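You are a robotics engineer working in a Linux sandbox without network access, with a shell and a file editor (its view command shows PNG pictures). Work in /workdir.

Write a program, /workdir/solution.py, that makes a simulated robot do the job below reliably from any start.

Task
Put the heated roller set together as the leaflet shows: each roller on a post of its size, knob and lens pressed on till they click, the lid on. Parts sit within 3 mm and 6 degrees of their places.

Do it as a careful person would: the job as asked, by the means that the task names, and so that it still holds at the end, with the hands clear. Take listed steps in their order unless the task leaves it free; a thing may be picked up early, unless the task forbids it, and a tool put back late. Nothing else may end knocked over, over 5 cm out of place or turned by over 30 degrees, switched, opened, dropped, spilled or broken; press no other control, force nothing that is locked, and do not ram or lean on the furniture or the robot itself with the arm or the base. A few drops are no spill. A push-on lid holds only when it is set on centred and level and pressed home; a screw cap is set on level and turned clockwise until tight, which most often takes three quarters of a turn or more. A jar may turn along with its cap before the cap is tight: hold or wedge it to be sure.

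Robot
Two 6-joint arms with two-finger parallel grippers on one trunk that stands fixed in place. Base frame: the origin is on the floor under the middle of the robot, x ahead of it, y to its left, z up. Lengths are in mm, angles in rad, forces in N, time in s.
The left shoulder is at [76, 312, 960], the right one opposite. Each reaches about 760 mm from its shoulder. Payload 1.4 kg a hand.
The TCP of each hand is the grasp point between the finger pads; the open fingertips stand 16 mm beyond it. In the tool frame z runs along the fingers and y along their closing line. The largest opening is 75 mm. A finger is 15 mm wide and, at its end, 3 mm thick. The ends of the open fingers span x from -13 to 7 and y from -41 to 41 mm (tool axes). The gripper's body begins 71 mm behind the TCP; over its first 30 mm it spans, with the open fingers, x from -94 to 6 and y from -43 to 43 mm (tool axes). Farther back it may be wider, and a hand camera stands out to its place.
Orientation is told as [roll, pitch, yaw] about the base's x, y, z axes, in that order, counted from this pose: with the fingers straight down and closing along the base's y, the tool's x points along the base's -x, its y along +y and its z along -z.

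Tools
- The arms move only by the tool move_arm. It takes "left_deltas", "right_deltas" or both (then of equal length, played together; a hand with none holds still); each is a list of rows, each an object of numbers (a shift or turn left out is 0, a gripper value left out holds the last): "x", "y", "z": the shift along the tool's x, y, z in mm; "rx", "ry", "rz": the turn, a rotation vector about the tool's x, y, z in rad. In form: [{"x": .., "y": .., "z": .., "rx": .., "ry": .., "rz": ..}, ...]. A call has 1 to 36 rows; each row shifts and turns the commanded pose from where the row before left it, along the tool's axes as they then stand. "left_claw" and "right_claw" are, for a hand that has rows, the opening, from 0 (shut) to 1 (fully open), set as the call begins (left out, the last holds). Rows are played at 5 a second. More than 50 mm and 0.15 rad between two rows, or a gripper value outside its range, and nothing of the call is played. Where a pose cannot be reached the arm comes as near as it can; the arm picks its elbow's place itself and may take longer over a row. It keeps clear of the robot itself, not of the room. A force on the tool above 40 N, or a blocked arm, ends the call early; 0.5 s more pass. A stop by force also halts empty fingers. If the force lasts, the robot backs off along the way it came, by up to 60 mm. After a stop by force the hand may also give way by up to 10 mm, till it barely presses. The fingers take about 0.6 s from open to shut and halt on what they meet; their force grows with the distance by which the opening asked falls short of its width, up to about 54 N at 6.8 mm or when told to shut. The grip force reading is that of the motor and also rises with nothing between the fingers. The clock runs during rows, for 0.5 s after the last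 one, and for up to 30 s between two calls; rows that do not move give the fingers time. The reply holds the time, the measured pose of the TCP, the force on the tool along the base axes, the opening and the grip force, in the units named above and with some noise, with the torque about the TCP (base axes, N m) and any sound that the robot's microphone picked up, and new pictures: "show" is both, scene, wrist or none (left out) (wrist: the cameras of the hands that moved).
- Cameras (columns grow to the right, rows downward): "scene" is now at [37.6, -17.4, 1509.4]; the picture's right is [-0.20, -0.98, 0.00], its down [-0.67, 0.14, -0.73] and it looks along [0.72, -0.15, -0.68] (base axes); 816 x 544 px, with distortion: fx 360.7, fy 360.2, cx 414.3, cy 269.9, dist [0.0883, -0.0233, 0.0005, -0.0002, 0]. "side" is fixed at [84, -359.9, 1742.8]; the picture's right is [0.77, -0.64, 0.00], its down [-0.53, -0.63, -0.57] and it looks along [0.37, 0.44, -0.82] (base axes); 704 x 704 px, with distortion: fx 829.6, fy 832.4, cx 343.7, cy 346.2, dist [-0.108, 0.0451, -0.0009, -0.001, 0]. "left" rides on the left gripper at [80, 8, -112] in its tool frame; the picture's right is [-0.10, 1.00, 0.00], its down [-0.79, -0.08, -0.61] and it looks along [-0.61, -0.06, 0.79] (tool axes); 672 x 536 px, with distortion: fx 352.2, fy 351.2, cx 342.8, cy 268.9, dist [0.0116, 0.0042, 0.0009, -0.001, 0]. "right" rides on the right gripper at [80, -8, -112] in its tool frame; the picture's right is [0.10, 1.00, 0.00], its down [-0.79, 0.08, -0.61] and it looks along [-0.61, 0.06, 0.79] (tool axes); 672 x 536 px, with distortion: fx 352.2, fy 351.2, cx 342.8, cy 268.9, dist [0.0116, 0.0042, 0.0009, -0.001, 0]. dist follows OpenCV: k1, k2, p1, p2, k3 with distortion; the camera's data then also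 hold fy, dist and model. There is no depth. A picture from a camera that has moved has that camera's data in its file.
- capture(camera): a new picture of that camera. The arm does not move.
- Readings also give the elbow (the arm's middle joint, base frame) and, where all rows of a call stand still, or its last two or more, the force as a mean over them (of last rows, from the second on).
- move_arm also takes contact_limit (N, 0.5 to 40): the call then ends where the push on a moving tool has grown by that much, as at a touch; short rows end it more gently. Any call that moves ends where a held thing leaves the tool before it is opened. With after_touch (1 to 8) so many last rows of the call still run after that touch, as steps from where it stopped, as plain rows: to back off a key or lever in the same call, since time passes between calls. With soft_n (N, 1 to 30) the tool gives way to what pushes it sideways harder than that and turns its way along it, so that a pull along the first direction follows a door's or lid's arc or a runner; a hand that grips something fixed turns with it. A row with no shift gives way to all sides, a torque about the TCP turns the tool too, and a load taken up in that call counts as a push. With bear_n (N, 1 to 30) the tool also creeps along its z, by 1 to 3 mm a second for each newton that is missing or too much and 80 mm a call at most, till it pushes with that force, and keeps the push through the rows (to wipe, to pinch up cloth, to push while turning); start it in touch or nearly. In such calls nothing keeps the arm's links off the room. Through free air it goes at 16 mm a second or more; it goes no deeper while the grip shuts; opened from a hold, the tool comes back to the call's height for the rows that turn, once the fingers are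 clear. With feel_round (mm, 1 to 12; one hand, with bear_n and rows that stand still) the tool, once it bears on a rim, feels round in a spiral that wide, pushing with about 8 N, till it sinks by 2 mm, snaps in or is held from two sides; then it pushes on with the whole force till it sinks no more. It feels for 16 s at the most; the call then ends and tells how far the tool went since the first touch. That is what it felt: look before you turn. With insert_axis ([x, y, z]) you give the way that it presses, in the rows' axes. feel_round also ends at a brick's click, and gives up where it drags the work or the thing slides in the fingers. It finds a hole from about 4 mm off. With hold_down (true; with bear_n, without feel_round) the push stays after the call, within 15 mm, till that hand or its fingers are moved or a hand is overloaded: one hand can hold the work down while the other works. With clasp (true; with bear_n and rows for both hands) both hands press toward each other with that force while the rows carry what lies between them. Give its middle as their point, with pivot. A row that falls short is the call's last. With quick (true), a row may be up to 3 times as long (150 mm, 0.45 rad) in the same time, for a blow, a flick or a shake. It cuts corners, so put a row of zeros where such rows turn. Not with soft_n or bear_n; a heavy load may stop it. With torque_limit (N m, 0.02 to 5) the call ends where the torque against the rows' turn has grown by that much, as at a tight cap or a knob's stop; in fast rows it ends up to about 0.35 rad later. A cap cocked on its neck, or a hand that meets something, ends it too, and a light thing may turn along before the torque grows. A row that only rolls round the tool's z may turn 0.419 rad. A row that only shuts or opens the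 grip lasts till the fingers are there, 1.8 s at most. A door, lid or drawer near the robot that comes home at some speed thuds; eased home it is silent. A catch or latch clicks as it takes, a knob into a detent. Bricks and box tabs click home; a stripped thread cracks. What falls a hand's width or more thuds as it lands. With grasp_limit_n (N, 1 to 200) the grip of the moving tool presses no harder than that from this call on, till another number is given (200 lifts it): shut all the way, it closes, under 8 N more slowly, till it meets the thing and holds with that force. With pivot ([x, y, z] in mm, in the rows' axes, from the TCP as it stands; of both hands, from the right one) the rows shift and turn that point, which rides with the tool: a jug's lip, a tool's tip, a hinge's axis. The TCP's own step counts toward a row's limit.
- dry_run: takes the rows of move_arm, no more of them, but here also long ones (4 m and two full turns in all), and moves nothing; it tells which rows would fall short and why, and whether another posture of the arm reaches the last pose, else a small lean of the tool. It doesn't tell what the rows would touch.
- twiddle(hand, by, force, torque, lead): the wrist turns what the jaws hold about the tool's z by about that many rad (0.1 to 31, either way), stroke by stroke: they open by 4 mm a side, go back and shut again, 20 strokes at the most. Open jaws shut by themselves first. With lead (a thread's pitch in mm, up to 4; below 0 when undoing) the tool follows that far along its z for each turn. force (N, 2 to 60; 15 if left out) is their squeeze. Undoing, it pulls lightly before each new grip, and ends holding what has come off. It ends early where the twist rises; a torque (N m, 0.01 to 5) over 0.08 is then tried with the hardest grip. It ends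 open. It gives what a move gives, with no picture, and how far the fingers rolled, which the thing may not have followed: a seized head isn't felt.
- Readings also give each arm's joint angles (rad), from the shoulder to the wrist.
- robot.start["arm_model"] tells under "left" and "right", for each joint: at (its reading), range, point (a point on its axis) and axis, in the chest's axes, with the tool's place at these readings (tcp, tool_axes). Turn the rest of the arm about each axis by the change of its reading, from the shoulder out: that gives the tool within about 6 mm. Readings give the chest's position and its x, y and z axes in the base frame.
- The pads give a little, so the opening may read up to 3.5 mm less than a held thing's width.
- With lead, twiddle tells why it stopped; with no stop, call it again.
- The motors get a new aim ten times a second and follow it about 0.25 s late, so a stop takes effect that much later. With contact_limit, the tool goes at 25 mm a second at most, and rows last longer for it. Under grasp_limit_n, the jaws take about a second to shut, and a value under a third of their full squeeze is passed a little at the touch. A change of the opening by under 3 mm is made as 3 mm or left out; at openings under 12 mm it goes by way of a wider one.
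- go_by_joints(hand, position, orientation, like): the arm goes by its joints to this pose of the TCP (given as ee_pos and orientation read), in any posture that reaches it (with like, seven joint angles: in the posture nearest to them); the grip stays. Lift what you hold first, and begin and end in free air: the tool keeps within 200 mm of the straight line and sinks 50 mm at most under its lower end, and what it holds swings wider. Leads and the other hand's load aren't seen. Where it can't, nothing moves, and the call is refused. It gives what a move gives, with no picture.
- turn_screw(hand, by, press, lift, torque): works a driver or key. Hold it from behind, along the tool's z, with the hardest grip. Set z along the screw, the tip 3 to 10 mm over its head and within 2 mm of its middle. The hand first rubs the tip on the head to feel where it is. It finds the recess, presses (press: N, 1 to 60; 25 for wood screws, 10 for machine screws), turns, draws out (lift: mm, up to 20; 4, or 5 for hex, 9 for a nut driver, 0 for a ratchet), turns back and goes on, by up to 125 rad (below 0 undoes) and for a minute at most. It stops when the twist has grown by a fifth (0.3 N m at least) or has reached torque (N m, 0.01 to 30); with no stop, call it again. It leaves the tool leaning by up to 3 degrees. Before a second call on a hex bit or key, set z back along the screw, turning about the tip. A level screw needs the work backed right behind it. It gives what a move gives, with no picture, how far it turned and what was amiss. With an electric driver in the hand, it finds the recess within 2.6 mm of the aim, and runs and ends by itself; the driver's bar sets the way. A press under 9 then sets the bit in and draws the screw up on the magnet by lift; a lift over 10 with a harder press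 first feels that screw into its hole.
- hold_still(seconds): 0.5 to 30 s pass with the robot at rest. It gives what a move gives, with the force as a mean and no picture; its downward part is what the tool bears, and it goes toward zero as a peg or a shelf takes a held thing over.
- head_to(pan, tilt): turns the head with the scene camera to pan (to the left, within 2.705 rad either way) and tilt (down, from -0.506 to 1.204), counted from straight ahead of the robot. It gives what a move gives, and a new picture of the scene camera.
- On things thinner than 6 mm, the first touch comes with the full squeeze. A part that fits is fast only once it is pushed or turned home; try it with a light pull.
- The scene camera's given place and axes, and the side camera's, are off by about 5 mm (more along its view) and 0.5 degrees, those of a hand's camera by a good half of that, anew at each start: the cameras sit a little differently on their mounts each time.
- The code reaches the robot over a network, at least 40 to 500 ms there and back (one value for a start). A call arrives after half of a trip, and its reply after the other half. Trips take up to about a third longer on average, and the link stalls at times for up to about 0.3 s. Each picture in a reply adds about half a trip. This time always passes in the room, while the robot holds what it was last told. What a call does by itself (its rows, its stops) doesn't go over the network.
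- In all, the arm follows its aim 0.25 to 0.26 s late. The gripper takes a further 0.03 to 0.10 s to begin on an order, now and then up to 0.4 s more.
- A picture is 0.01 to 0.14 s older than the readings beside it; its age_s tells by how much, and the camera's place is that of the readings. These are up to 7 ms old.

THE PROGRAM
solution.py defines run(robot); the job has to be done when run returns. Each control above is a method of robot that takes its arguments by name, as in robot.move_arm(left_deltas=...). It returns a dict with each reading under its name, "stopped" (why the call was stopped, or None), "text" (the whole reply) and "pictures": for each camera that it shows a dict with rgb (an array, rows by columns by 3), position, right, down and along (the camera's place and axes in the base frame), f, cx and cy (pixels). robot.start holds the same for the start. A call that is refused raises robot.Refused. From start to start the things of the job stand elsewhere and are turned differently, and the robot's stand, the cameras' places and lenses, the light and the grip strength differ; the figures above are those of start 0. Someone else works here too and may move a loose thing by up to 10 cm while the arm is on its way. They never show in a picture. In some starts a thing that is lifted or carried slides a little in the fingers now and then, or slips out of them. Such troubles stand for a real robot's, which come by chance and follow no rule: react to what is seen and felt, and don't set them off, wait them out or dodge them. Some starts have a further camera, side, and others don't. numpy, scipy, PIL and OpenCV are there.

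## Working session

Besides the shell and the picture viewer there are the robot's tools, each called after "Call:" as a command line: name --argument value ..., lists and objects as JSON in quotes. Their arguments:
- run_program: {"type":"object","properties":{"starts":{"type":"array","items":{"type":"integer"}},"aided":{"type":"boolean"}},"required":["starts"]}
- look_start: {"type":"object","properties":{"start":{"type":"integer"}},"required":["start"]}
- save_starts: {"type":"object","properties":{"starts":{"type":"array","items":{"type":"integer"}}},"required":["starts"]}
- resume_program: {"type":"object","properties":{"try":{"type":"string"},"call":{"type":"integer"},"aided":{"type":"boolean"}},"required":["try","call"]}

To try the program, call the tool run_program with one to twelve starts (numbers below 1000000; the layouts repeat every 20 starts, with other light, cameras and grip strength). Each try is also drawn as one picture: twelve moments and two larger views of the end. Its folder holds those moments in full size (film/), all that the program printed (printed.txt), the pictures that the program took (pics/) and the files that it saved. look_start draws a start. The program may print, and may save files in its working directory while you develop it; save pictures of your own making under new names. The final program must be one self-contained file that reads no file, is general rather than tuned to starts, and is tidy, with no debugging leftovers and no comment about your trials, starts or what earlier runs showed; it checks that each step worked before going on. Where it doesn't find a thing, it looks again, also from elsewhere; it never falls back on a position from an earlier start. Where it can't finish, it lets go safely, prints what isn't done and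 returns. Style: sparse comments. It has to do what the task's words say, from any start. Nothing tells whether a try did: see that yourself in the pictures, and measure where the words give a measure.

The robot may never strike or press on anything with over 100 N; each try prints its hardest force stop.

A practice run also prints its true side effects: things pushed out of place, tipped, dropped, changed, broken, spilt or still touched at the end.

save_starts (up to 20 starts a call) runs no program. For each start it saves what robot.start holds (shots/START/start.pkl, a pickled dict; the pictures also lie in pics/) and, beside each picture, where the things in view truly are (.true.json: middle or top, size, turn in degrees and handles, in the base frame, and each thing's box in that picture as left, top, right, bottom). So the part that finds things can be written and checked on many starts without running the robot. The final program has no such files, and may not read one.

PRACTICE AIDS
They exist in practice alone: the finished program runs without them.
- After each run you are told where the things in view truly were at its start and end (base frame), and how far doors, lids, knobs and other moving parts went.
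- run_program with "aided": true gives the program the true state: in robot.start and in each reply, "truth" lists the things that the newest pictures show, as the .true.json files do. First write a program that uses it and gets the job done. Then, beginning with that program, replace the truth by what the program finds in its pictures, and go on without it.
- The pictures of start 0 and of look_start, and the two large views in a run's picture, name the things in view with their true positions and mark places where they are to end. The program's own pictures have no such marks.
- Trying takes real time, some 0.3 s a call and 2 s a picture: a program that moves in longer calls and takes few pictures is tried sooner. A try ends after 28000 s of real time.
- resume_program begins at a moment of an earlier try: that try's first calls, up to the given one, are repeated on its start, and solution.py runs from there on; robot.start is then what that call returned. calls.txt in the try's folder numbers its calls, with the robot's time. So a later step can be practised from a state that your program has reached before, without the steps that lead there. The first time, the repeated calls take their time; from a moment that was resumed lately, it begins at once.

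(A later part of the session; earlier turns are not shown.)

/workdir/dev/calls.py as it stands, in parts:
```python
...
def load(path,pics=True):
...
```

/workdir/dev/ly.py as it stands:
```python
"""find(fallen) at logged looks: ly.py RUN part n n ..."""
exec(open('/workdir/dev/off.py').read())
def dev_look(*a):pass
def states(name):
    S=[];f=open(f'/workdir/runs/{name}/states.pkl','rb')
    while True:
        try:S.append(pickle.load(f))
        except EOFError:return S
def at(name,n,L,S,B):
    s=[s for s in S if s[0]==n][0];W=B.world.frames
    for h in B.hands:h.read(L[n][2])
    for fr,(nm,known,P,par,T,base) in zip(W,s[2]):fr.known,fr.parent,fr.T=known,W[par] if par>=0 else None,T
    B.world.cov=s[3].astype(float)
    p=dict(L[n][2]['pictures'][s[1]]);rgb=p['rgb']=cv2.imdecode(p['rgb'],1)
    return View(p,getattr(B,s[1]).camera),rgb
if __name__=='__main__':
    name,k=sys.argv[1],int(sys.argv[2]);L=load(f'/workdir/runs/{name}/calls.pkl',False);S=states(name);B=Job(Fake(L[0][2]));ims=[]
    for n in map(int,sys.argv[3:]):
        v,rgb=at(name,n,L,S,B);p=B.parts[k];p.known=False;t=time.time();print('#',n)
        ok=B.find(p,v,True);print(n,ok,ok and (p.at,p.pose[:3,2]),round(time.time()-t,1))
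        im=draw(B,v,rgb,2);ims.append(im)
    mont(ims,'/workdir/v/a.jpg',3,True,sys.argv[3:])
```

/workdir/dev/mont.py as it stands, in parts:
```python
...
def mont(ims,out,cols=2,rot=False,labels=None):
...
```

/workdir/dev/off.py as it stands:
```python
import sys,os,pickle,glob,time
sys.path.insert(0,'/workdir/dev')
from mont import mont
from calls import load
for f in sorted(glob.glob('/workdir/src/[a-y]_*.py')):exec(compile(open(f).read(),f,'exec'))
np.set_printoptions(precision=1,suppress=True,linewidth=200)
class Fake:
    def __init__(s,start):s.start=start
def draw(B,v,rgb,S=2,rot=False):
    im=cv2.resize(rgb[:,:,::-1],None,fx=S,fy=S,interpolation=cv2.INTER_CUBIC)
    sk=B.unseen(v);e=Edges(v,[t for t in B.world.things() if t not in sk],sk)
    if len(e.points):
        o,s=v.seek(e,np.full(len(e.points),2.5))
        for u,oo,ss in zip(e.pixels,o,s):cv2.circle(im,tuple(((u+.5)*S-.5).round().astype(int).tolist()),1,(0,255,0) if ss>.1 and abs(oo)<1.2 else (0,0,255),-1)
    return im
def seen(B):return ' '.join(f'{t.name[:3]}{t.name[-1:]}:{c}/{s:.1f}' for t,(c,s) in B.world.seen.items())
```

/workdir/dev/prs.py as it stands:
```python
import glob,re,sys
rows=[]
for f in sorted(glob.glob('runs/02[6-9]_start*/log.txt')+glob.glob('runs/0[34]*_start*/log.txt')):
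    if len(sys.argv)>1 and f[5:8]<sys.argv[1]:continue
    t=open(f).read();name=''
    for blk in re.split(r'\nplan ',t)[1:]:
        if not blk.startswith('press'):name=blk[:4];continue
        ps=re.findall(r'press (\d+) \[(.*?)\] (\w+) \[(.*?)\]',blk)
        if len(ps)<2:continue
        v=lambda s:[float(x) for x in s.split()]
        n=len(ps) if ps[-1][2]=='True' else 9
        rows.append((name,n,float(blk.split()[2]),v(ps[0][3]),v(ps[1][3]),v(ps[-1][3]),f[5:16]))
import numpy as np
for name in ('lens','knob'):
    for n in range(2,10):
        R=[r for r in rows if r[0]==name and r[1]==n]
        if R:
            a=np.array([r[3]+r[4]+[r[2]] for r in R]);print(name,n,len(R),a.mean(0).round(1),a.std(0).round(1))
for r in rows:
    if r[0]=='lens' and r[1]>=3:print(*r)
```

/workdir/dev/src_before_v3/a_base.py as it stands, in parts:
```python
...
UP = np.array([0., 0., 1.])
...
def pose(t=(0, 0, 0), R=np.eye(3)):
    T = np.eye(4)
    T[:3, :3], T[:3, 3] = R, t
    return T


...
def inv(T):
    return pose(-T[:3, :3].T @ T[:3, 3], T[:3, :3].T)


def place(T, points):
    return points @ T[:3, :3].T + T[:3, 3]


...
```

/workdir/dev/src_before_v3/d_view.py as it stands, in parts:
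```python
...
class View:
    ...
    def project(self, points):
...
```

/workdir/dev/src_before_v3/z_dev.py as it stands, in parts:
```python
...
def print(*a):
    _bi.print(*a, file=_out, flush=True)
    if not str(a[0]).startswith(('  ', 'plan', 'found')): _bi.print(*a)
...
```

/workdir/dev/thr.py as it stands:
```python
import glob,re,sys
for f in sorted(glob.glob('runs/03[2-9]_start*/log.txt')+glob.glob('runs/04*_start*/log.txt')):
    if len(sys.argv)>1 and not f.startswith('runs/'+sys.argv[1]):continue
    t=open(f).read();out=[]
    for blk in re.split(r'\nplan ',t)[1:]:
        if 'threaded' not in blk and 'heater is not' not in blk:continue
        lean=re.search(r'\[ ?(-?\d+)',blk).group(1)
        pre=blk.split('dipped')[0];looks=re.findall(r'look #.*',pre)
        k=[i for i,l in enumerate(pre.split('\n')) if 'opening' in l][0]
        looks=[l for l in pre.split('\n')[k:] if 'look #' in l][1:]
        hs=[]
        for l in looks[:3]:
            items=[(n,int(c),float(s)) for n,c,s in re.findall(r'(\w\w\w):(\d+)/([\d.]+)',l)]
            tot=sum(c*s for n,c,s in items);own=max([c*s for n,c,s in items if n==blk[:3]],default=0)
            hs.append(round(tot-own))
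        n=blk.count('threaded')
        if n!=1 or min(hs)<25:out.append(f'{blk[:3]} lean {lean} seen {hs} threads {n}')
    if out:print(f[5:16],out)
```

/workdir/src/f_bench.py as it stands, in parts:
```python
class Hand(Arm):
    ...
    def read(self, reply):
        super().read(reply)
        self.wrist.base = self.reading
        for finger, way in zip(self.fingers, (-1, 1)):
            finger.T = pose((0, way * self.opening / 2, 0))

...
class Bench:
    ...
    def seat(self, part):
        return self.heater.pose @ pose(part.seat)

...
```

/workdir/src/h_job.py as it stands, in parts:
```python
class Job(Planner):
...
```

Call:
run_program --starts '[88,108,90,91,92,93,94,95,96,97,98,99]'

```text
start 88: the program ran to its end; ended at 1059 s after 519 calls; force stops 0; side effects: none; picture: runs/036_start88/film.png
truly, at the start (base frame, mm): large roller middle [503.0, 257.0, 779.0], turned 180.0 degrees; large roller middle [503.0, 187.0, 779.0], turned 180.0 degrees; medium roller middle [503.0, 119.0, 779.0], turned 180.0 degrees; medium roller middle [503.0, 55.0, 779.0], turned 180.0 degrees; small roller middle [503.0, -45.0, 779.0], turned 180.0 degrees; small roller middle [503.0, -103.0, 779.0], turned 180.0 degrees; pin cup middle [503.0, -197.0, 774.0], turned 180.0 degrees; roller lid middle [661.0, -110.0, 793.0], turned -90.0 degrees; heat knob middle [553.0, -140.0, 757.0], turned 180.0 degrees; lamp lens middle [563.0, -200.0, 758.0], turned 180.0 degrees; roller heater middle [638.0, 160.0, 791.0], turned -90.0 degrees; green work board middle [575.0, 25.0, 744.0], turned -90.0 degrees
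truly, at the end (base frame, mm): large roller middle [685.0, 227.0, 815.0], turned 178.0 degrees; large roller middle [625.0, 227.0, 815.0], turned -173.0 degrees; medium roller middle [685.0, 178.0, 815.0], turned -159.0 degrees; medium roller middle [625.0, 178.0, 815.0], turned -153.0 degrees; small roller middle [685.0, 134.0, 815.0], turned -147.0 degrees; small roller middle [625.0, 134.0, 815.0], turned -144.0 degrees; pin cup middle [655.0, 90.0, 810.0], turned -161.0 degrees; roller lid middle [662.0, -110.0, 793.0], turned -90.0 degrees; heat knob middle [553.0, -140.0, 757.0], turned 180.0 degrees; lamp lens middle [577.0, 235.0, 795.0], turned -116.0 degrees; hair towel middle [576.0, 576.0, 763.0], its own corners [[556.0, 567.0, 745.0], [682.0, 479.0, 748.0], [667.0, 660.0, 745.0], [465.0, 712.0, 745.0]], 33% lying open
Trying again: the lens is not in the grip.
Trying again: the lens is not in the grip.
Trying again: the lens has not clicked.
Trying again: the lens has not clicked.
Trying again: the lens is not in the grip.
Trying again: the lens is not in the grip.
Stopped: the lens could not be put in its place.
Not done: lens, knob, lid.
calls 519 clock 1058.7 real 1607 cpu 179

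start 108: the program ran to its end; ended at 821 s after 367 calls; force stops 0; side effects: none; picture: runs/036_start108/film.png
truly, at the start (base frame, mm): large roller middle [503.0, 257.0, 779.0], turned 180.0 degrees; large roller middle [503.0, 187.0, 779.0], turned 180.0 degrees; medium roller middle [503.0, 119.0, 779.0], turned 180.0 degrees; medium roller middle [503.0, 55.0, 779.0], turned 180.0 degrees; small roller middle [503.0, -45.0, 779.0], turned 180.0 degrees; small roller middle [503.0, -103.0, 779.0], turned 180.0 degrees; pin cup middle [503.0, -197.0, 774.0], turned 180.0 degrees; roller lid middle [661.0, -110.0, 793.0], turned -90.0 degrees; heat knob middle [553.0, -140.0, 757.0], turned 180.0 degrees; lamp lens middle [563.0, -200.0, 758.0], turned 180.0 degrees; hair towel middle [576.0, 576.0, 763.0], its own corners [[556.0, 567.0, 745.0], [682.0, 479.0, 748.0], [667.0, 660.0, 745.0], [465.0, 712.0, 745.0]], 33% lying open
truly, at the end (base frame, mm): large roller middle [685.0, 228.0, 815.0], turned 178.0 degrees; large roller middle [625.0, 227.0, 815.0], turned -174.0 degrees; medium roller middle [685.0, 178.0, 815.0], turned -159.0 degrees; medium roller middle [625.0, 178.0, 815.0], turned -153.0 degrees; small roller middle [684.0, 134.0, 815.0], turned -147.0 degrees; small roller middle [625.0, 134.0, 815.0], turned -145.0 degrees; pin cup middle [655.0, 90.0, 810.0], turned -160.0 degrees; roller lid middle [655.0, 159.0, 829.0], turned -90.0 degrees; heat knob middle [574.0, 100.0, 793.0], turned -159.0 degrees; lamp lens middle [574.0, 235.0, 794.0], turned -131.0 degrees; hair towel middle [576.0, 576.0, 763.0], its own corners [[556.0, 567.0, 745.0], [682.0, 479.0, 748.0], [667.0, 660.0, 745.0], [465.0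, 712.0, 745.0]], 33% lying open
The roller set is put together.
calls 367 clock 821.1 real 1281 cpu 111

start 90: the program ran to its end; ended at 606 s after 302 calls; force stops 0; side effects: none; picture: runs/036_start90/film.png
truly, at the start (base frame, mm): large roller middle [503.0, 257.0, 779.0], turned 180.0 degrees; large roller middle [503.0, 187.0, 779.0], turned 180.0 degrees; medium roller middle [503.0, 119.0, 779.0], turned 180.0 degrees; medium roller middle [503.0, 55.0, 779.0], turned 180.0 degrees; small roller middle [503.0, -45.0, 779.0], turned 180.0 degrees; small roller middle [503.0, -103.0, 779.0], turned 180.0 degrees; pin cup middle [503.0, -197.0, 774.0], turned 180.0 degrees; roller lid middle [661.0, -110.0, 793.0], turned -90.0 degrees; heat knob middle [553.0, -140.0, 757.0], turned 180.0 degrees; lamp lens middle [563.0, -200.0, 758.0], turned 180.0 degrees; hair towel middle [576.0, 576.0, 763.0], its own corners [[556.0, 567.0, 745.0], [682.0, 479.0, 748.0], [667.0, 660.0, 745.0], [465.0, 712.0, 745.0]], 33% lying open
truly, at the end (base frame, mm): large roller middle [684.0, 228.0, 815.0], turned -179.0 degrees; large roller middle [625.0, 228.0, 815.0], turned -173.0 degrees; medium roller middle [685.0, 178.0, 815.0], turned -159.0 degrees; medium roller middle [625.0, 178.0, 815.0], turned -152.0 degrees; small roller middle [685.0, 134.0, 815.0], turned -147.0 degrees; small roller middle [625.0, 133.0, 815.0], turned -145.0 degrees; pin cup middle [655.0, 90.0, 810.0], turned -108.0 degrees; roller lid middle [655.0, 160.0, 829.0], turned -90.0 degrees; heat knob middle [574.0, 100.0, 793.0], turned -160.0 degrees; lamp lens middle [574.0, 235.0, 794.0], turned -130.0 degrees; hair towel middle [576.0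, 576.0, 763.0], its own corners [[556.0, 567.0, 745.0], [682.0, 479.0, 748.0], [667.0, 660.0, 745.0], [465.0, 712.0, 745.0]], 33% lying open
The roller set is put together.
calls 302 clock 606.1 real 1044 cpu 96

start 91: the program ran to its end; ended at 646 s after 309 calls; force stops 0; side effects: none; picture: runs/036_start91/film.png
truly, at the start (base frame, mm): large roller middle [503.0, 257.0, 779.0], turned 180.0 degrees; large roller middle [503.0, 187.0, 779.0], turned 180.0 degrees; medium roller middle [503.0, 119.0, 779.0], turned 180.0 degrees; medium roller middle [503.0, 55.0, 779.0], turned 180.0 degrees; small roller middle [503.0, -45.0, 779.0], turned 180.0 degrees; small roller middle [503.0, -103.0, 779.0], turned 180.0 degrees; pin cup middle [503.0, -197.0, 774.0], turned 180.0 degrees; roller lid middle [661.0, -110.0, 793.0], turned -90.0 degrees; heat knob middle [553.0, -140.0, 757.0], turned 180.0 degrees; lamp lens middle [563.0, -200.0, 758.0], turned 180.0 degrees; hair towel middle [576.0, 576.0, 763.0], its own corners [[556.0, 567.0, 745.0], [682.0, 479.0, 748.0], [667.0, 660.0, 745.0], [465.0, 712.0, 745.0]], 33% lying open
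truly, at the end (base frame, mm): large roller middle [684.0, 228.0, 815.0], turned 180.0 degrees; large roller middle [625.0, 228.0, 815.0], turned -173.0 degrees; medium roller middle [685.0, 178.0, 815.0], turned -159.0 degrees; medium roller middle [625.0, 178.0, 815.0], turned -153.0 degrees; small roller middle [684.0, 134.0, 815.0], turned -146.0 degrees; small roller middle [624.0, 134.0, 815.0], turned -144.0 degrees; pin cup middle [655.0, 90.0, 810.0], turned -107.0 degrees; roller lid middle [655.0, 160.0, 829.0], turned -90.0 degrees; heat knob middle [573.0, 100.0, 793.0], turned -160.0 degrees; lamp lens middle [573.0, 235.0, 794.0], turned -131.0 degrees; hair towel middle [576.0, 576.0, 763.0], its own corners [[556.0, 567.0, 745.0], [682.0, 479.0, 748.0], [667.0, 660.0, 745.0], [465.0, 712.0, 745.0]], 33% lying open
The roller set is put together.
calls 309 clock 645.7 real 1023 cpu 100

start 92: the program ran to its end; ended at 620 s after 310 calls; force stops 0; side effects: none; picture: runs/036_start92/film.png
truly, at the start (base frame, mm): large roller middle [503.0, 257.0, 779.0], turned 180.0 degrees; large roller middle [503.0, 187.0, 779.0], turned 180.0 degrees; medium roller middle [503.0, 119.0, 779.0], turned 180.0 degrees; medium roller middle [503.0, 55.0, 779.0], turned 180.0 degrees; small roller middle [503.0, -45.0, 779.0], turned 180.0 degrees; small roller middle [503.0, -103.0, 779.0], turned 180.0 degrees; pin cup middle [503.0, -197.0, 774.0], turned 180.0 degrees; roller lid middle [661.0, -110.0, 793.0], turned -90.0 degrees; heat knob middle [553.0, -140.0, 757.0], turned 180.0 degrees; lamp lens middle [563.0, -200.0, 758.0], turned 180.0 degrees; green work board middle [575.0, 25.0, 744.0], turned -90.0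 degrees; roller heater middle [638.0, 160.0, 791.0], turned -90.0 degrees
truly, at the end (base frame, mm): large roller middle [684.0, 228.0, 815.0], turned 179.0 degrees; large roller middle [624.0, 228.0, 815.0], turned -173.0 degrees; medium roller middle [685.0, 178.0, 815.0], turned -158.0 degrees; medium roller middle [625.0, 178.0, 815.0], turned -153.0 degrees; small roller middle [685.0, 134.0, 815.0], turned -146.0 degrees; small roller middle [625.0, 133.0, 815.0], turned -143.0 degrees; pin cup middle [655.0, 89.0, 810.0], turned -106.0 degrees; roller lid middle [654.0, 160.0, 829.0], turned -90.0 degrees; heat knob middle [573.0, 100.0, 793.0], turned -160.0 degrees; lamp lens middle [573.0, 235.0, 794.0], turned -129.0 degrees; roller heater middle [638.0, 160.0, 791.0], turned -90.0 degrees
The roller set is put together.
calls 310 clock 619.9 real 1002 cpu 100

start 93: the program ran to its end; ended at 636 s after 315 calls; force stops 0; side effects: none; picture: runs/036_start93/film.png
truly, at the start (base frame, mm): large roller middle [503.0, 257.0, 779.0], turned 180.0 degrees; large roller middle [503.0, 187.0, 779.0], turned 180.0 degrees; medium roller middle [503.0, 119.0, 779.0], turned 180.0 degrees; medium roller middle [503.0, 55.0, 779.0], turned 180.0 degrees; small roller middle [503.0, -45.0, 779.0], turned 180.0 degrees; small roller middle [503.0, -103.0, 779.0], turned 180.0 degrees; pin cup middle [503.0, -197.0, 774.0], turned 180.0 degrees; roller lid middle [661.0, -110.0, 793.0], turned -90.0 degrees; heat knob middle [553.0, -140.0, 757.0], turned 180.0 degrees; lamp lens middle [563.0, -200.0, 758.0], turned 180.0 degrees; hair towel middle [576.0, 576.0, 763.0], its own corners [[556.0, 567.0, 745.0], [682.0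, 479.0, 748.0], [667.0, 660.0, 745.0], [465.0, 712.0, 745.0]], 33% lying open
truly, at the end (base frame, mm): large roller middle [685.0, 227.0, 815.0], turned 180.0 degrees; large roller middle [624.0, 228.0, 815.0], turned -174.0 degrees; medium roller middle [685.0, 178.0, 815.0], turned -158.0 degrees; medium roller middle [624.0, 178.0, 815.0], turned -153.0 degrees; small roller middle [685.0, 133.0, 815.0], turned -147.0 degrees; small roller middle [625.0, 134.0, 815.0], turned -145.0 degrees; pin cup middle [654.0, 90.0, 810.0], turned -107.0 degrees; roller lid middle [654.0, 160.0, 829.0], turned -90.0 degrees; heat knob middle [573.0, 100.0, 793.0], turned -159.0 degrees; lamp lens middle [573.0, 235.0, 794.0], turned -131.0 degrees; hair towel middle [576.0, 576.0, 763.0], its own corners [[556.0, 567.0, 745.0], [682.0, 479.0, 748.0], [667.0, 660.0, 745.0], [465.0, 712.0, 745.0]], 33% lying open
The roller set is put together.
calls 315 clock 635.9 real 1033 cpu 101

start 94: the program ran to its end; ended at 670 s after 310 calls; force stops 0; side effects: none; picture: runs/036_start94/film.png
truly, at the start (base frame, mm): large roller middle [503.0, 257.0, 779.0], turned 180.0 degrees; large roller middle [503.0, 187.0, 779.0], turned 180.0 degrees; medium roller middle [503.0, 119.0, 779.0], turned 180.0 degrees; medium roller middle [503.0, 55.0, 779.0], turned 180.0 degrees; small roller middle [503.0, -45.0, 779.0], turned 180.0 degrees; small roller middle [503.0, -103.0, 779.0], turned 180.0 degrees; pin cup middle [503.0, -197.0, 774.0], turned 180.0 degrees; roller lid middle [661.0, -110.0, 793.0], turned -90.0 degrees; heat knob middle [553.0, -140.0, 757.0], turned 180.0 degrees; lamp lens middle [563.0, -200.0, 758.0], turned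 180.0 degrees; green work board middle [575.0, 25.0, 744.0], turned -90.0 degrees; roller heater middle [638.0, 160.0, 791.0], turned -90.0 degrees
truly, at the end (base frame, mm): large roller middle [684.0, 228.0, 815.0], turned 180.0 degrees; large roller middle [624.0, 228.0, 815.0], turned -173.0 degrees; medium roller middle [685.0, 178.0, 815.0], turned -159.0 degrees; medium roller middle [624.0, 178.0, 815.0], turned -153.0 degrees; small roller middle [684.0, 134.0, 815.0], turned -147.0 degrees; small roller middle [625.0, 133.0, 815.0], turned -143.0 degrees; pin cup middle [655.0, 90.0, 810.0], turned -108.0 degrees; roller lid middle [654.0, 160.0, 829.0], turned -90.0 degrees; heat knob middle [573.0, 100.0, 793.0], turned -161.0 degrees; lamp lens middle [573.0, 235.0, 794.0], turned -131.0 degrees
The roller set is put together.
calls 310 clock 669.6 real 1074 cpu 105

start 95: the program ran to its end; ended at 637 s after 313 calls; force stops 0; side effects: none; picture: runs/036_start95/film.png
truly, at the start (base frame, mm): large roller middle [503.0, 257.0, 779.0], turned 180.0 degrees; large roller middle [503.0, 187.0, 779.0], turned 180.0 degrees; medium roller middle [503.0, 119.0, 779.0], turned 180.0 degrees; medium roller middle [503.0, 55.0, 779.0], turned 180.0 degrees; small roller middle [503.0, -45.0, 779.0], turned 180.0 degrees; small roller middle [503.0, -103.0, 779.0], turned 180.0 degrees; pin cup middle [503.0, -197.0, 774.0], turned 180.0 degrees; roller lid middle [661.0, -110.0, 793.0], turned -90.0 degrees; heat knob middle [553.0, -140.0, 757.0], turned 180.0 degrees; lamp lens middle [563.0, -200.0, 758.0], turned 180.0 degrees; green work board middle [575.0, 25.0, 744.0], turned -90.0 degrees; roller heater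 middle [638.0, 160.0, 791.0], turned -90.0 degrees
truly, at the end (base frame, mm): large roller middle [685.0, 227.0, 815.0], turned -179.0 degrees; large roller middle [625.0, 228.0, 815.0], turned -174.0 degrees; medium roller middle [685.0, 178.0, 815.0], turned -160.0 degrees; medium roller middle [625.0, 178.0, 815.0], turned -154.0 degrees; small roller middle [685.0, 134.0, 815.0], turned -147.0 degrees; small roller middle [625.0, 134.0, 815.0], turned -145.0 degrees; pin cup middle [654.0, 89.0, 810.0], turned -123.0 degrees; roller lid middle [654.0, 159.0, 829.0], turned -90.0 degrees; heat knob middle [574.0, 100.0, 793.0], turned -152.0 degrees; lamp lens middle [574.0, 235.0, 794.0], turned -130.0 degrees
Trying again: the knob is not where it was.
The roller set is put together.
calls 313 clock 636.6 real 1074 cpu 109

start 96: the program ran to its end; ended at 694 s after 338 calls; force stops 0; side effects: none; picture: runs/036_start96/film.png
truly, at the start (base frame, mm): large roller middle [503.0, 257.0, 779.0], turned 180.0 degrees; large roller middle [503.0, 187.0, 779.0], turned 180.0 degrees; medium roller middle [503.0, 119.0, 779.0], turned 180.0 degrees; medium roller middle [503.0, 55.0, 779.0], turned 180.0 degrees; small roller middle [503.0, -45.0, 779.0], turned 180.0 degrees; small roller middle [503.0, -103.0, 779.0], turned 180.0 degrees; pin cup middle [503.0, -197.0, 774.0], turned 180.0 degrees; roller lid middle [661.0, -110.0, 793.0], turned -90.0 degrees; heat knob middle [553.0, -140.0, 757.0], turned 180.0 degrees; lamp lens middle [563.0, -200.0, 758.0], turned 180.0 degrees; hair towel middle [576.0, 576.0, 763.0], its own corners [[556.0, 567.0, 745.0], [682.0, 479.0, 748.0], [667.0, 660.0, 745.0], [465.0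, 712.0, 745.0]], 33% lying open
truly, at the end (base frame, mm): large roller middle [684.0, 227.0, 815.0], turned 179.0 degrees; large roller middle [625.0, 227.0, 815.0], turned -179.0 degrees; medium roller middle [685.0, 177.0, 815.0], turned -159.0 degrees; medium roller middle [624.0, 178.0, 815.0], turned -152.0 degrees; small roller middle [684.0, 134.0, 815.0], turned -147.0 degrees; small roller middle [625.0, 133.0, 815.0], turned -145.0 degrees; pin cup middle [654.0, 90.0, 810.0], turned -111.0 degrees; roller lid middle [655.0, 160.0, 829.0], turned -90.0 degrees; heat knob middle [573.0, 100.0, 793.0], turned -160.0 degrees; lamp lens middle [574.0, 235.0, 794.0], turned -132.0 degrees; hair towel middle [576.0, 576.0, 763.0], its own corners [[556.0, 567.0, 745.0], [682.0, 479.0, 748.0], [667.0, 660.0, 745.0], [465.0, 712.0, 745.0]], 33% lying open
Trying again: the large roller is not where it was.
The roller set is put together.
calls 338 clock 693.6 real 1135 cpu 111

start 97: the program ran to its end; ended at 684 s after 318 calls; force stops 0; side effects: none; picture: runs/036_start97/film.png
truly, at the start (base frame, mm): large roller middle [503.0, 257.0, 779.0], turned 180.0 degrees; large roller middle [503.0, 187.0, 779.0], turned 180.0 degrees; medium roller middle [503.0, 119.0, 779.0], turned 180.0 degrees; medium roller middle [503.0, 55.0, 779.0], turned 180.0 degrees; small roller middle [503.0, -45.0, 779.0], turned 180.0 degrees; small roller middle [503.0, -103.0, 779.0], turned 180.0 degrees; pin cup middle [503.0, -197.0, 774.0], turned 180.0 degrees; roller lid middle [661.0, -110.0, 793.0], turned -90.0 degrees; heat knob middle [553.0, -140.0, 757.0], turned 180.0 degrees; lamp lens middle [563.0, -200.0, 758.0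], turned 180.0 degrees; hair towel middle [576.0, 576.0, 763.0], its own corners [[556.0, 567.0, 745.0], [682.0, 479.0, 748.0], [667.0, 660.0, 745.0], [465.0, 712.0, 745.0]], 33% lying open
truly, at the end (base frame, mm): large roller middle [685.0, 228.0, 815.0], turned -180.0 degrees; large roller middle [624.0, 228.0, 815.0], turned -173.0 degrees; medium roller middle [685.0, 178.0, 815.0], turned -159.0 degrees; medium roller middle [625.0, 178.0, 815.0], turned -153.0 degrees; small roller middle [684.0, 134.0, 815.0], turned -148.0 degrees; small roller middle [625.0, 134.0, 815.0], turned -145.0 degrees; pin cup middle [654.0, 90.0, 810.0], turned -107.0 degrees; roller lid middle [654.0, 160.0, 829.0], turned -90.0 degrees; heat knob middle [574.0, 100.0, 793.0], turned -160.0 degrees; lamp lens middle [574.0, 235.0, 794.0], turned -130.0 degrees; hair towel middle [576.0, 576.0, 763.0], its own corners [[556.0, 567.0, 745.0], [682.0, 479.0, 748.0], [667.0, 660.0, 745.0], [465.0, 712.0, 745.0]], 33% lying open
Trying again: the fingers do not get round the lid.
The roller set is put together.
calls 318 clock 684.2 real 1082 cpu 104

start 98: the program ran to its end; ended at 707 s after 319 calls; force stops 0; side effects: none; picture: runs/036_start98/film.png
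truly, at the start (base frame, mm): large roller middle [503.0, 257.0, 779.0], turned 180.0 degrees; large roller middle [503.0, 187.0, 779.0], turned 180.0 degrees; medium roller middle [503.0, 119.0, 779.0], turned 180.0 degrees; medium roller middle [503.0, 55.0, 779.0], turned 180.0 degrees; small roller middle [503.0, -45.0, 779.0], turned 180.0 degrees; small roller middle [503.0, -103.0, 779.0], turned 180.0 degrees; pin cup middle [503.0, -197.0, 774.0], turned 180.0 degrees; roller lid middle [661.0, -110.0, 793.0], turned -90.0 degrees; heat knob middle [553.0, -140.0, 757.0], turned 180.0 degrees; lamp lens middle [563.0, -200.0, 758.0], turned 180.0 degrees; roller heater middle [638.0, 160.0, 791.0], turned -90.0 degrees; green work board middle [575.0, 25.0, 744.0], turned -90.0 degrees
truly, at the end (base frame, mm): large roller middle [684.0, 227.0, 815.0], turned -176.0 degrees; large roller middle [624.0, 228.0, 815.0], turned -173.0 degrees; medium roller middle [684.0, 178.0, 815.0], turned -158.0 degrees; medium roller middle [625.0, 178.0, 815.0], turned -153.0 degrees; small roller middle [685.0, 134.0, 815.0], turned -146.0 degrees; small roller middle [625.0, 133.0, 815.0], turned -143.0 degrees; pin cup middle [654.0, 89.0, 810.0], turned -106.0 degrees; roller lid middle [654.0, 159.0, 829.0], turned -90.0 degrees; heat knob middle [573.0, 100.0, 793.0], turned -159.0 degrees; lamp lens middle [574.0, 235.0, 794.0], turned -132.0 degrees; hair towel middle [576.0, 576.0, 763.0], its own corners [[556.0, 567.0, 745.0], [682.0, 479.0, 748.0], [667.0, 660.0, 745.0], [465.0, 712.0, 745.0]], 33% lying open
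Trying again: the large roller is not where it was.
Trying again: the lid has slipped out.
The roller set is put together.
calls 319 clock 706.7 real 1108 cpu 112

start 99: the program ran to its end; ended at 737 s after 297 calls; force stops 0; side effects: none; picture: runs/036_start99/film.png
truly, at the start (base frame, mm): large roller middle [503.0, 257.0, 779.0], turned 180.0 degrees; large roller middle [503.0, 187.0, 779.0], turned 180.0 degrees; medium roller middle [503.0, 119.0, 779.0], turned 180.0 degrees; medium roller middle [503.0, 55.0, 779.0], turned 180.0 degrees; small roller middle [503.0, -45.0, 779.0], turned 180.0 degrees; small roller middle [503.0, -103.0, 779.0], turned 180.0 degrees; pin cup middle [503.0, -197.0, 774.0], turned 180.0 degrees; roller lid middle [661.0, -110.0, 793.0], turned -90.0 degrees; heat knob middle [553.0, -140.0, 757.0], turned 180.0 degrees; lamp lens middle [563.0, -200.0, 758.0], turned 180.0 degrees; green work board middle [575.0, 25.0, 744.0], turned -90.0 degrees; roller heater middle [638.0, 160.0, 791.0], turned -90.0 degrees
truly, at the end (base frame, mm): large roller middle [684.0, 228.0, 815.0], turned -179.0 degrees; large roller middle [625.0, 228.0, 815.0], turned -173.0 degrees; medium roller middle [685.0, 178.0, 815.0], turned -159.0 degrees; medium roller middle [624.0, 178.0, 815.0], turned -153.0 degrees; small roller middle [685.0, 134.0, 815.0], turned -146.0 degrees; small roller middle [625.0, 134.0, 815.0], turned -143.0 degrees; pin cup middle [655.0, 90.0, 810.0], turned -106.0 degrees; roller lid middle [655.0, 160.0, 829.0], turned -90.0 degrees; heat knob middle [574.0, 100.0, 793.0], turned -161.0 degrees; lamp lens middle [574.0, 235.0, 794.0], turned -128.0 degrees
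The roller set is put together.
calls 297 clock 736.8 real 1092 cpu 98
```

```bash
cd /workdir; python3 dev/thr.py 036; python3 dev/prs.py 036;  sed -n '/^plan lens/,$p' runs/036_start88/log.txt | cut -c1-135 | grep -v "seated\|align" | head -120
```

```text
036_start10 ['lar lean 52 seen [117, 6, 8] threads 1', 'sma lean 56 seen [120, 124] threads 2']
036_start88 ['lar lean 52 seen [115, 0, 18] threads 1']
036_start91 ['lar lean 48 seen [130, 4, 25] threads 1']
036_start94 ['lar lean 48 seen [123, 14, 40] threads 1']
036_start95 ['lar lean 48 seen [122, 14, 30] threads 1']
036_start96 ['lar lean 48 seen [128, 23, 35] threads 1']
036_start97 ['sma lean 56 seen [97, 90] threads 2']
036_start98 ['lar lean 52 seen [111, 5, 16] threads 1']
036_start99 ['lar lean 48 seen [119, 11, 22] threads 1']
lens 2 3 [-2.1  0.1  0.3 -4.5  0.  -2.9 22.7] [2.7 0.2 1.2 3.  0.4 0.9 1.9]
lens 3 3 [ 0.  -0.4 -0.1 -3.5 -0.  -4.  20. ] [0.7 1.1 0.2 0.8 1.2 0.3 0. ]
lens 4 4 [ 0.2 -0.2 -0.4 -2.2 -0.5 -4.3 20. ] [1.7 0.7 1.3 2.2 1.2 1.6 2.8]
lens 6 1 [-0.4 -0.4 -1.3 -3.8 -0.4 -5.5 20. ] [0. 0. 0. 0. 0. 0. 0.]
lens 9 2 [ -6.8   1.2  -5.2 -10.    1.7  -8.4  32. ] [2.2 0.2 3.3 3.4 0.4 4.5 8. ]
knob 2 8 [-0.8 -0.1 -0.3 -2.7  0.9 -4.7 27.5] [1.4 0.5 0.9 1.4 0.8 1.5 1.3]
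knob 3 3 [ 1.2 -0.4  0.2 -1.2  0.3 -3.3 28. ] [0.5 0.3 0.9 0.5 0.4 1.8 3.3]
lens 9 24.0 [-4.7, 1.3, -1.9] [-6.7, 2.1, -3.9] [-10.8, -1.0, -6.6] 036_start88
lens 9 40.0 [-9.0, 1.0, -8.4] [-13.4, 1.3, -12.9] [-14.2, -2.7, -13.9] 036_start88
lens 3 20.0 [0.8, -1.9, 0.1] [-2.5, -1.3, -3.7] [0.1, -2.8, -4.7] 036_start90
lens 4 20.0 [-2.6, 0.5, -1.7] [-5.5, 0.9, -5.1] [-3.8, 1.4, -5.8] 036_start91
lens 4 16.0 [1.6, -1.0, -0.8] [-1.6, -1.5, -5.7] [1.2, 3.8, -7.0] 036_start92
lens 6 20.0 [-0.4, -0.4, -1.3] [-3.8, -0.4, -5.5] [-1.9, -1.9, -6.8] 036_start94
lens 4 24.0 [0.3, -0.8, 1.7] [0.5, -1.9, -1.5] [-4.0, 2.6, -4.1] 036_start95
lens 3 20.0 [0.2, -0.3, -0.2] [-3.6, -0.4, -3.8] [-2.6, 1.2, -4.6] 036_start96
lens 4 20.0 [1.5, 0.3, -0.8] [-2.1, 0.6, -4.8] [0.8, 1.1, -5.5] 036_start98
lens 3 20.0 [-1.0, 0.9, -0.3] [-4.4, 1.6, -4.4] [-3.0, 0.4, -5.2] 036_start99
plan lens right 7.0 [24.  11.9 34.7] (array([512.2,  -9. , 747.9]), -12)
    look #166 r [  4.2 -10.1   1.1   0.1   1.9   3.3] [-3.   2.  -1.1] sma:2/0.5 pin:14/0.7 len:38/0.8 kno:54/1.0 lid:169/0.9
    look #168 r [ 4.1 -9.   0.9  0.   1.9  3.3] [-3.4  2.7 -1.1] sma:2/1.0 pin:12/0.8 len:41/0.8 kno:57/0.9 lid:100/0.9
    grasp miss [ 0.1  0.1 -0.1]
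    opening 12.4
    look #171 r [ 3.4 -8.6  1.6  0.   1.8  3.2] [-4.1  3.1 -0.2] sma:3/0.7 pin:13/0.8 len:24/0.7 kno:60/1.0 lid:99/0.9
    look #173 r [  9.8 -15.4   0.2   0.5   2.    3.3] [ 0.2 -2.6 -0.8] len:23/0.7 lid:88/0.9
    down [ 3.  -0.8  0.9] [-0.4  0.1] [0.8 0.6 3.8]
    look #179 r [ 11.2 -15.2   1.9   0.5   2.2   3.3] [ 1.3 -2.   1. ] hea:11/1.0 med:5/0.8 sma:4/1.0 sma:11/0.8 pin:8/1.0 len:38/0.9 l
plan lens left 4.6 [ 24.  -34.9  -7.8] False
    look #182 l [ -8.4 -10.1  -1.   -0.1  -4.1  -0.7] [1.6 0.5 1.5] pin:21/0.7 len:38/1.0 kno:17/1.0 lid:65/0.9
    look #184 l [ -8.8 -13.8  -1.2   0.1  -4.1  -0.5] [ 1.5 -3.3  1.4] pin:19/0.9 len:42/1.0 kno:20/1.0 lid:66/1.0
    look #186 l [ -8.9 -12.4  -0.4  -0.   -3.9  -0.4] [ 1.6 -2.2  2.2] pin:18/1.0 len:41/1.0 kno:12/1.0 lid:50/1.0
    grasp miss [ 0.5 -0.3 -0.7]
    opening 12.4
     notice lens [ 6.2 -2.8  0. ] False
    look #190 l [ -8.  -11.6  -0.3   0.2  -4.   -0.6] [ 2.4 -0.9  2.2] pin:21/1.0 len:20/0.8 kno:31/1.0 lid:43/0.9
    look #192 l [ -9.1 -11.9  -2.9   0.4  -4.3  -0.9] [ 0.6 -1.7  0. ] hea:38/0.8 lar:10/1.0 med:45/1.0 sma:20/1.0 sma:52/1.0 pin:15/0.
    look #195 l [-9.7 -9.3 -3.1  0.1 -4.2 -1.2] [ 0.1  0.9 -0.1] hea:31/0.7 med:42/1.0 sma:15/1.0 sma:52/1.0 pin:17/0.9 len:20/0.8 lid:
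    look #201 l [-9.8 -9.5 -2.8  0.2 -4.3 -1.2] [ 0.   0.5 -0. ] hea:28/0.7 med:33/1.0 sma:11/1.0 sma:50/1.0 pin:17/0.9 len:20/0.6 lid:
    look #207 l [ -9.3 -10.1  -2.1   0.2  -4.2  -1.1] [ 0.5 -0.1  0.7] hea:31/1.0 lar:4/1.0 med:34/1.0 sma:12/1.0 sma:51/1.0 pin:17/0.9
    dipped [ 2.7 -0.9 -4.9]
    down [-1.9  0.1  3.1] [0.5 0.2] [-1.2  0.   5.9]
    look #215 l [ -8.8 -10.2  -2.1   0.2  -4.1  -1.1] [ 1.  -0.3  0.9] hea:28/0.9 lar:97/0.9 lar:3/0.3 med:9/0.8 med:31/1.0 sma:10/1.0 
plan lens left 4.8 [24.  -8.  -7.9] False
    look #217 l [-9.5 -9.2 -2.6  0.3 -4.3 -1.1] [0.2 0.8 0.6] hea:31/0.9 lar:103/0.9 lar:4/0.8 med:8/0.8 med:30/1.0 sma:8/0.9 sma:52/1.
    look #219 l [-9.5 -9.1 -2.8  0.3 -4.2 -1.1] [0.3 1.1 0.4] hea:32/0.9 lar:74/0.8 lar:2/0.5 med:6/0.7 med:27/1.0 sma:6/1.0 sma:51/1.0
    grasp miss [0.6 0.7 0.4]
    opening 12.4
    look #222 l [-9.4 -9.3 -3.2  0.2 -4.3 -1.1] [ 0.3  1.  -0.1] hea:32/1.0 lar:1/1.0 med:33/1.0 sma:11/1.0 sma:50/1.0 pin:18/0.9 len:7
    look #224 l [ -9.4 -10.8  -3.1   0.4  -4.3  -1. ] [ 0.3 -0.6  0.2] hea:40/1.0 lar:13/1.0 lar:2/0.5 med:47/0.9 sma:18/1.0 sma:53/1.0
    look #227 l [ -9.7 -10.9  -3.3   0.2  -4.3  -1. ] [ 0.1 -0.9 -0.1] hea:32/1.0 lar:3/1.0 med:39/1.0 sma:12/1.0 sma:53/1.0 pin:17/0.9
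    dipped [ 1.1 -0.1 -6.6]
    down [ 4.5 -1.8  0.2] [-1.1  0.1] [ 0.9 -0.3  4.1]
    look #234 l [ -9.  -10.3  -2.5   0.2  -4.1  -1.1] [ 0.7 -0.1  0.7] hea:31/0.9 lar:103/0.9 lar:3/0.0 med:9/0.8 med:41/1.0 sma:13/1.0
plan lens left 4.8 [24.  -8.  -7.9] False
    look #236 l [-9.5 -9.5 -2.8  0.2 -4.2 -1.1] [0.2 0.6 0.6] hea:31/0.9 lar:105/0.9 lar:3/0.3 med:8/0.8 med:32/1.0 sma:10/0.9 sma:72/1
    look #238 l [-9.7 -9.3 -3.1  0.2 -4.3 -1.1] [0.  0.9 0.4] hea:31/1.0 lar:68/0.9 lar:2/0.5 med:4/0.8 med:25/0.9 sma:6/1.0 sma:49/1.0
    grasp miss [-0.1 -0.3  0.9]
    opening 12.4
    look #241 l [-9.5 -8.9 -3.2  0.2 -4.3 -1.1] [0.2 1.3 0.1] hea:29/1.0 lar:2/1.0 med:32/1.0 sma:9/1.0 sma:49/1.0 pin:18/0.9 len:7/1.0
    look #243 l [-9.5 -9.2 -3.2  0.1 -4.3 -1.2] [0.1 0.8 0.2] hea:40/1.0 lar:16/1.0 lar:2/0.5 med:44/0.9 sma:16/1.0 sma:54/1.0 pin:17/0
    look #246 l [-9.6 -9.7 -3.4  0.3 -4.3 -1.1] [ 0.1  0.4 -0. ] hea:32/1.0 lar:8/1.0 med:39/1.0 sma:13/1.0 sma:53/1.0 pin:17/0.9 len:2
    dipped [ 0.4 -0.4 -6.4]
    down [ 4.2 -1.6 -0.1] [-0.8  0.2] [0.2 0.4 2.8]
    look #253 l [-8.7 -9.4 -2.4  0.3 -4.1 -1.1] [1.  0.8 1. ] hea:31/0.9 lar:103/0.9 lar:3/0.0 med:8/0.8 med:37/1.0 sma:12/1.0 sma:54/1
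plan lens left 4.7 [24.  -7.9 -7.9] False
    look #255 l [ -9.1 -10.5  -3.1   0.2  -4.2  -1. ] [ 0.4 -0.4  0.5] hea:30/0.9 lar:98/0.9 lar:3/0.3 med:8/0.8 med:35/1.0 sma:11/1.0 
    look #257 l [ -9.1 -10.9  -3.4   0.2  -4.3  -1. ] [ 0.4 -0.8  0.3] hea:32/0.9 lar:58/1.0 lar:1/1.0 med:4/0.8 med:24/1.0 sma:6/1.0 s
    grasp miss [-0.8 -0.8 -1.2]
    opening 20.1
Trying again: the lens is not in the grip.
    look #264 r [  7.1 -12.7  -0.8   0.3   1.8   3.6] [-1.4 -0.2 -1.2] hea:2/1.0 lar:34/0.9 lar:23/0.9 med:29/0.9 med:34/1.0 sma:11/0.6
    look #267 l [-8.5 -8.3 -2.6  0.5 -4.3 -0.8] [0.1 1.2 0.5] hea:18/0.7 lar:67/1.0 lar:32/0.9 med:42/0.9 med:60/0.9 sma:37/0.9 sma:42/
plan lens left 5.1 [32.  -7.9 -7.9] False
    look #269 l [ -9.9 -12.1  -4.2   0.6  -4.3  -0.9] [-0.4 -1.5 -0.6] hea:30/1.0 lar:51/1.0 lar:2/0.5 med:10/0.9 med:42/1.0 sma:15/1.0
    look #271 l [-10.2 -12.3  -4.5   0.6  -4.2  -0.9] [-0.6 -1.7 -0.9] hea:33/1.0 lar:52/1.0 med:4/1.0 med:31/1.0 sma:10/1.0 sma:50/1.0
    grasp miss [ 0.6 -0.3 -0.1]
    opening 19.5
Trying again: the lens is not in the grip.
    look #277 l [-8.9 -8.4 -2.5  0.4 -4.3 -0.9] [0.2 1.  0.7] hea:18/0.7 lar:67/0.9 lar:37/0.9 med:40/0.9 med:59/0.8 sma:45/1.0 sma:19/
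    look #279 l [-9.  -7.5 -2.9  0.3 -4.4 -0.9] [-0.1  2.   0.4] hea:24/0.5 lar:67/1.0 lar:38/0.8 med:41/1.0 med:60/0.9 sma:41/1.0 sma:
      try lens [580.9 224.7 785. ] False 14.0 0.57
      try lens [585.9 224.  784.6] False 13.0 1.0
    look #281 l [ -4.2 -12.4  -3.8   2.   -3.9  -1.2] [-0.6  2.3  0.4] hea:18/0.7 lar:67/0.9 lar:42/0.8 med:32/0.9 med:64/1.0 sma:1/1.0
plan lens left 5.5 [40.  -7.9 -7.9] False
    look #283 l [-11.4 -11.9  -5.5   0.5  -4.3  -1. ] [-1.  -1.  -1.7] hea:33/0.9 lar:70/0.8 lar:12/0.9 med:9/1.0 med:56/0.9 sma:21/1.0
    look #285 l [-11.8 -11.8  -5.2   0.5  -4.2  -0.9] [-1.3 -1.1 -1.7] hea:33/0.9 lar:65/0.7 med:2/1.0 med:35/1.0 sma:15/1.0 sma:53/1.0
    grasp miss [ 0.6 -0.3  0.4]
    opening 12.1
    look #288 l [-11.9 -12.1  -5.3   0.6  -4.2  -0.9] [-1.5 -1.  -1.8] hea:38/1.0 lar:18/0.8 lar:7/1.0 med:3/1.0 med:52/0.9 sma:25/1.0 
    look #290 l [-11.5 -12.   -5.4   0.6  -4.2  -0.8] [-1.1 -1.2 -2. ] hea:43/1.0 lar:36/0.8 lar:14/1.0 med:5/1.0 med:57/0.8 sma:20/1.0
    look #293 l [-11.6 -12.7  -5.5   0.8  -4.2  -0.8] [-1.1 -1.9 -2.1] hea:38/1.0 lar:31/0.8 lar:11/1.0 med:4/1.0 med:56/0.9 sma:21/0.9
    dipped [ 0.4  0.9 -7.1]
    down [ 0.8 -1.3 -1.5] [-0.6  0.3] [ 1.3 -0.6  2.4]
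    look #300 l [-11.  -11.5  -4.5   0.6  -4.1  -0.9] [-0.6 -0.6 -1.2] hea:31/1.0 lar:66/0.8 lar:6/1.0 med:7/1.0 med:50/0.9 sma:20/0.9 
plan press left 24.0 -8.016170231269967
    look #302 l [-10.4 -10.4  -2.8   0.3  -4.3  -1.1] [0.4 0.8 0.1] hea:30/0.9 lar:60/0.9 lar:12/1.0 med:7/1.0 med:83/0.9 sma:22/0.9 sm
    look #304 l [-10.   -9.7  -2.4   0.2  -4.1  -1. ] [0.7 1.5 0.3] hea:31/1.0 lar:50/0.9 lar:9/1.0 med:2/1.0 med:55/0.9 sma:17/1.0 sma
    press 5 [-0.7  0.2  5.2] False [-4.7  1.3 -1.9]
    press 17 [-1.5 -0.1 16.7] False [-6.7  2.1 -3.9]
    press 20 [-0.8  2.4 21.5] False [-7.3 -1.2 -4.3]
    press 20 [-1.1  4.1 22.1] False [-7.3 -2.2 -4.3]
    press 22 [-3.4  1.4 23.2] False [-6.8 -0.9 -4.4]
    press 22 [-0.7  2.3 24.3] False [-10.8  -1.   -6.6]
    look #315 l [ -9.5 -10.4  -2.1   0.2  -4.2  -0.9] [1.1 0.6 0.6] hea:30/0.9 lar:52/0.8 lar:13/1.0 med:3/1.0 med:69/0.9 sma:19/0.9 sm
Trying again: the lens has not clicked.
    look #317 l [-10.4  -8.8  -2.2   0.4  -4.4  -0.8] [-0.4  1.   0.3] hea:19/0.7 lar:67/0.9 lar:37/0.9 med:40/0.9 med:59/0.9 sma:45/1.
plan lens left 5.5 [40. -8. -8.] False
    look #319 l [-11.9 -12.4  -4.3   0.6  -4.3  -0.8] [-1.2 -1.2 -1.5] hea:32/1.0 lar:50/1.0 lar:1/0.0 med:8/0.9 med:47/1.0 sma:18/1.0 
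    look #321 l [-12.2 -12.1  -4.2   0.5  -4.2  -0.8] [-1.3 -0.9 -1.4] hea:34/0.9 lar:65/0.7 med:2/1.0 med:33/1.0 sma:16/1.0 sma:53/1.0
    grasp miss [ 0.2 -0.4  1.3]
    opening 12.4
    look #325 l [-12.1 -10.6  -4.7   0.6  -4.2  -1. ] [-1.2  0.5 -1.8] hea:35/0.9 lar:13/1.0 lar:6/0.8 med:1/1.0 med:44/1.0 sma:19/1.0 
    look #327 l [-11.9 -11.3  -4.    0.6  -4.1  -1. ] [-1.  -0.2 -1.2] hea:43/1.0 lar:54/0.8 lar:19/1.0 med:6/1.0 med:60/0.8 sma:20/1.0
    look #330 l [-12.   -9.1  -4.4   0.4  -4.3  -1.1] [-1.2  1.8 -1.6] hea:34/1.0 lar:16/1.0 lar:7/1.0 med:2/1.0 med:52/0.9 sma:20/0.9 
    look #336 l [-12.1  -9.   -4.5   0.3  -4.3  -1.1] [-1.4  1.9 -1.7] hea:34/1.0 lar:16/0.8 lar:8/1.0 med:1/1.0 med:49/0.9 sma:22/1.0 
    dipped [ 1.3  0.2 -6.6]
    down [5.  0.5 0.8] [-1.3  0.3] [ 0.9 -0.   3. ]
    look #344 l [-11.2 -10.8  -4.3   0.6  -4.2  -0.9] [-0.5  0.1 -1.3] hea:33/0.9 lar:64/0.8 lar:5/1.0 med:8/1.0 med:50/0.9 sma:21/0.9 
plan press left 40.0 -7.960255214980195
    look #346 l [-11.7 -12.   -4.6   0.5  -4.3  -0.8] [-1.1 -0.9 -1.6] hea:32/1.0 lar:60/0.8 lar:21/1.0 med:6/1.0 med:64/0.7 sma:21/1.0
    look #348 l [-11.8 -12.   -4.6   0.6  -4.2  -0.8] [-1.2 -1.  -1.5] hea:33/1.0 lar:50/0.7 lar:19/1.0 med:5/1.0 med:60/0.7 sma:21/1.0
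    press 5 [-0.1  0.1  1.5] False [-9.   1.  -8.4]
    press 17 [-2.6  0.3 17.6] False [-13.4   1.3 -12.9]
    press 20 [-5.3  0.7 21.1] False [-13.1   1.4 -13.3]
    press 20 [-6.6  0.9 19.6] False [-12.6   1.3 -12.9]
    press 22 [-5.8 -1.7 23.1] False [-13.5   3.6 -14.2]
    press 22 [-5.1  1.6 22.6] False [-14.2  -2.7 -13.9]
    look #359 l [-10.4  -9.7  -4.3   0.5  -4.1  -1. ] [ 0.   1.2 -1.4] hea:30/1.0 lar:53/0.7 lar:20/1.0 med:6/1.0 med:58/0.7 sma:21/1.0
Trying again: the lens has not clicked.
    look #361 l [-9.5 -8.5 -2.7  0.5 -4.4 -0.8] [ 0.4  1.2 -0.2] hea:18/0.7 lar:67/0.9 lar:37/0.8 med:40/0.9 med:59/0.9 sma:42/1.0 sma:
    look #363 l [-9.5 -8.6 -2.6  0.6 -4.5 -0.8] [ 0.3  1.4 -0.1] hea:24/0.6 lar:67/1.0 lar:35/0.9 med:42/1.0 med:59/0.9 sma:43/1.0 sma:
      try lens [581.9 223.7 784.9] False 14.0 0.57
      try lens [587.4 222.6 784.6] False 14.0 1.0
    look #365 l [ -4.4 -13.   -3.7   2.   -3.9  -1.3] [-0.4  2.  -0.2] hea:15/0.7 lar:68/0.9 lar:41/0.8 med:31/0.9 med:62/1.0 sma:28/1.
plan lens left 6.1 [48.  -8.1 -8. ] False
    look #367 l [-12.7 -12.3  -5.4   0.7  -4.3  -1.1] [-1.5 -1.  -2.1] hea:33/1.0 lar:64/0.7 lar:14/1.0 med:6/1.0 med:60/0.8 sma:21/1.0
    look #369 l [-12.8 -12.3  -5.2   0.6  -4.2  -0.9] [-1.6 -1.1 -2.2] hea:36/0.9 lar:69/1.0 med:7/1.0 med:44/1.0 sma:22/0.9 sma:69/0.9
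    grasp miss [-0.5  0.  -0.3]
```

```bash
cd /workdir; cat dev/mont.py; cat > dev/crop.py <<'EOF'
"""crop.py RUN part n n ...: raw crops round a part at logged looks, with the model's edges"""
exec(open('/workdir/dev/ly.py').read().split("if __name__")[0])
name,k=sys.argv[1],int(sys.argv[2]);L=load(f'/workdir/runs/{name}/calls.pkl',False);S=states(name);B=Job(Fake(L[0][2]));ims=[]
for n in map(int,sys.argv[3:]):
    v,rgb=at(name,n,L,S,B);p=B.parts[k];im=draw(B,v,rgb,4)
    c=(v.project(place(p.pose,UP*6))*4).astype(int);r=190
    im=np.pad(im,((r,r),(r,r),(0,0)));ims.append(im[c[1]:c[1]+2*r,c[0]:c[0]+2*r].copy())
    print(n,place(inv(B.seat(p)),p.at),p.pose[:2,2]*57)
mont(ims,'/workdir/v/a.jpg',5,True,sys.argv[3:])
EOF
python3 dev/crop.py 036_start88 7 184 186 190 192 195 201 207 215 219 222 227 234 238 246 253 257 271 285 293 300
```

```text
import sys,cv2,numpy as np
def mont(ims,out,cols=2,rot=False,labels=None):
    h=max(i.shape[0] for i in ims);w=max(i.shape[1] for i in ims)
    rows=(len(ims)+cols-1)//cols
    M=np.zeros((rows*h,cols*w,3),np.uint8)
    for k,i in enumerate(ims):
        if rot:i=i[::-1,::-1]
        i=np.ascontiguousarray(i)
        if labels: cv2.putText(i,str(labels[k]),(3,14),0,.5,(0,0,255),1)
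        M[k//cols*h:k//cols*h+i.shape[0],k%cols*w:k%cols*w+i.shape[1]]=i
    cv2.imwrite(out,M,[1,93])
if __name__=='__main__':
    out=sys.argv[1];cols=int(sys.argv[2]);fs=sys.argv[3:]
    mont([cv2.imread(f) for f in fs],out,cols,True,[f.split('/')[-1] for f in fs])
184 [ -60.8 -236.9  -35.6] [-0.  0.]
186 [ -60.7 -236.8  -35.6] [-0.  0.]
190 [ -54.5 -239.5  -35.6] [0. 0.]
192 [-3.9  3.7 28.5] [ 0.5 -0.2]
195 [ 1.3  2.5 12.1] [-0.1 -0.2]
201 [-1.1 -0.2  8.8] [0.3 0.4]
207 [-0.7 -0.4 10.2] [0.1 0.4]
215 [ 0.1 -0.   4.7] [ 0.7 -0.2]
219 [ 6.1 -1.6 -0.1] [0. 0.]
222 [ 6.4 -1.6 -0. ] [ 0.1 -0. ]
227 [-0.3  0.4 11.1] [ 0.  -0.3]
234 [ 5.4 -1.3  0.4] [-1.4  0.6]
238 [ 5.7 -1.3 -0.1] [0. 0.]
246 [-0.  -0.6 12.7] [0.  0.2]
253 [ 5.7 -0.8  0.1] [-1.1  0.5]
257 [ 5.7 -0.7 -0.1] [0. 0.]
271 [ 5.6 -0.8 -0.1] [0. 0.]
285 [ 5.4 -0.6  0. ] [0. 0.]
293 [ 0.7  0.  12.7] [-0.4 -0. ]
300 [ 2.7 -1.   1.3] [-0.4  1.2]
```

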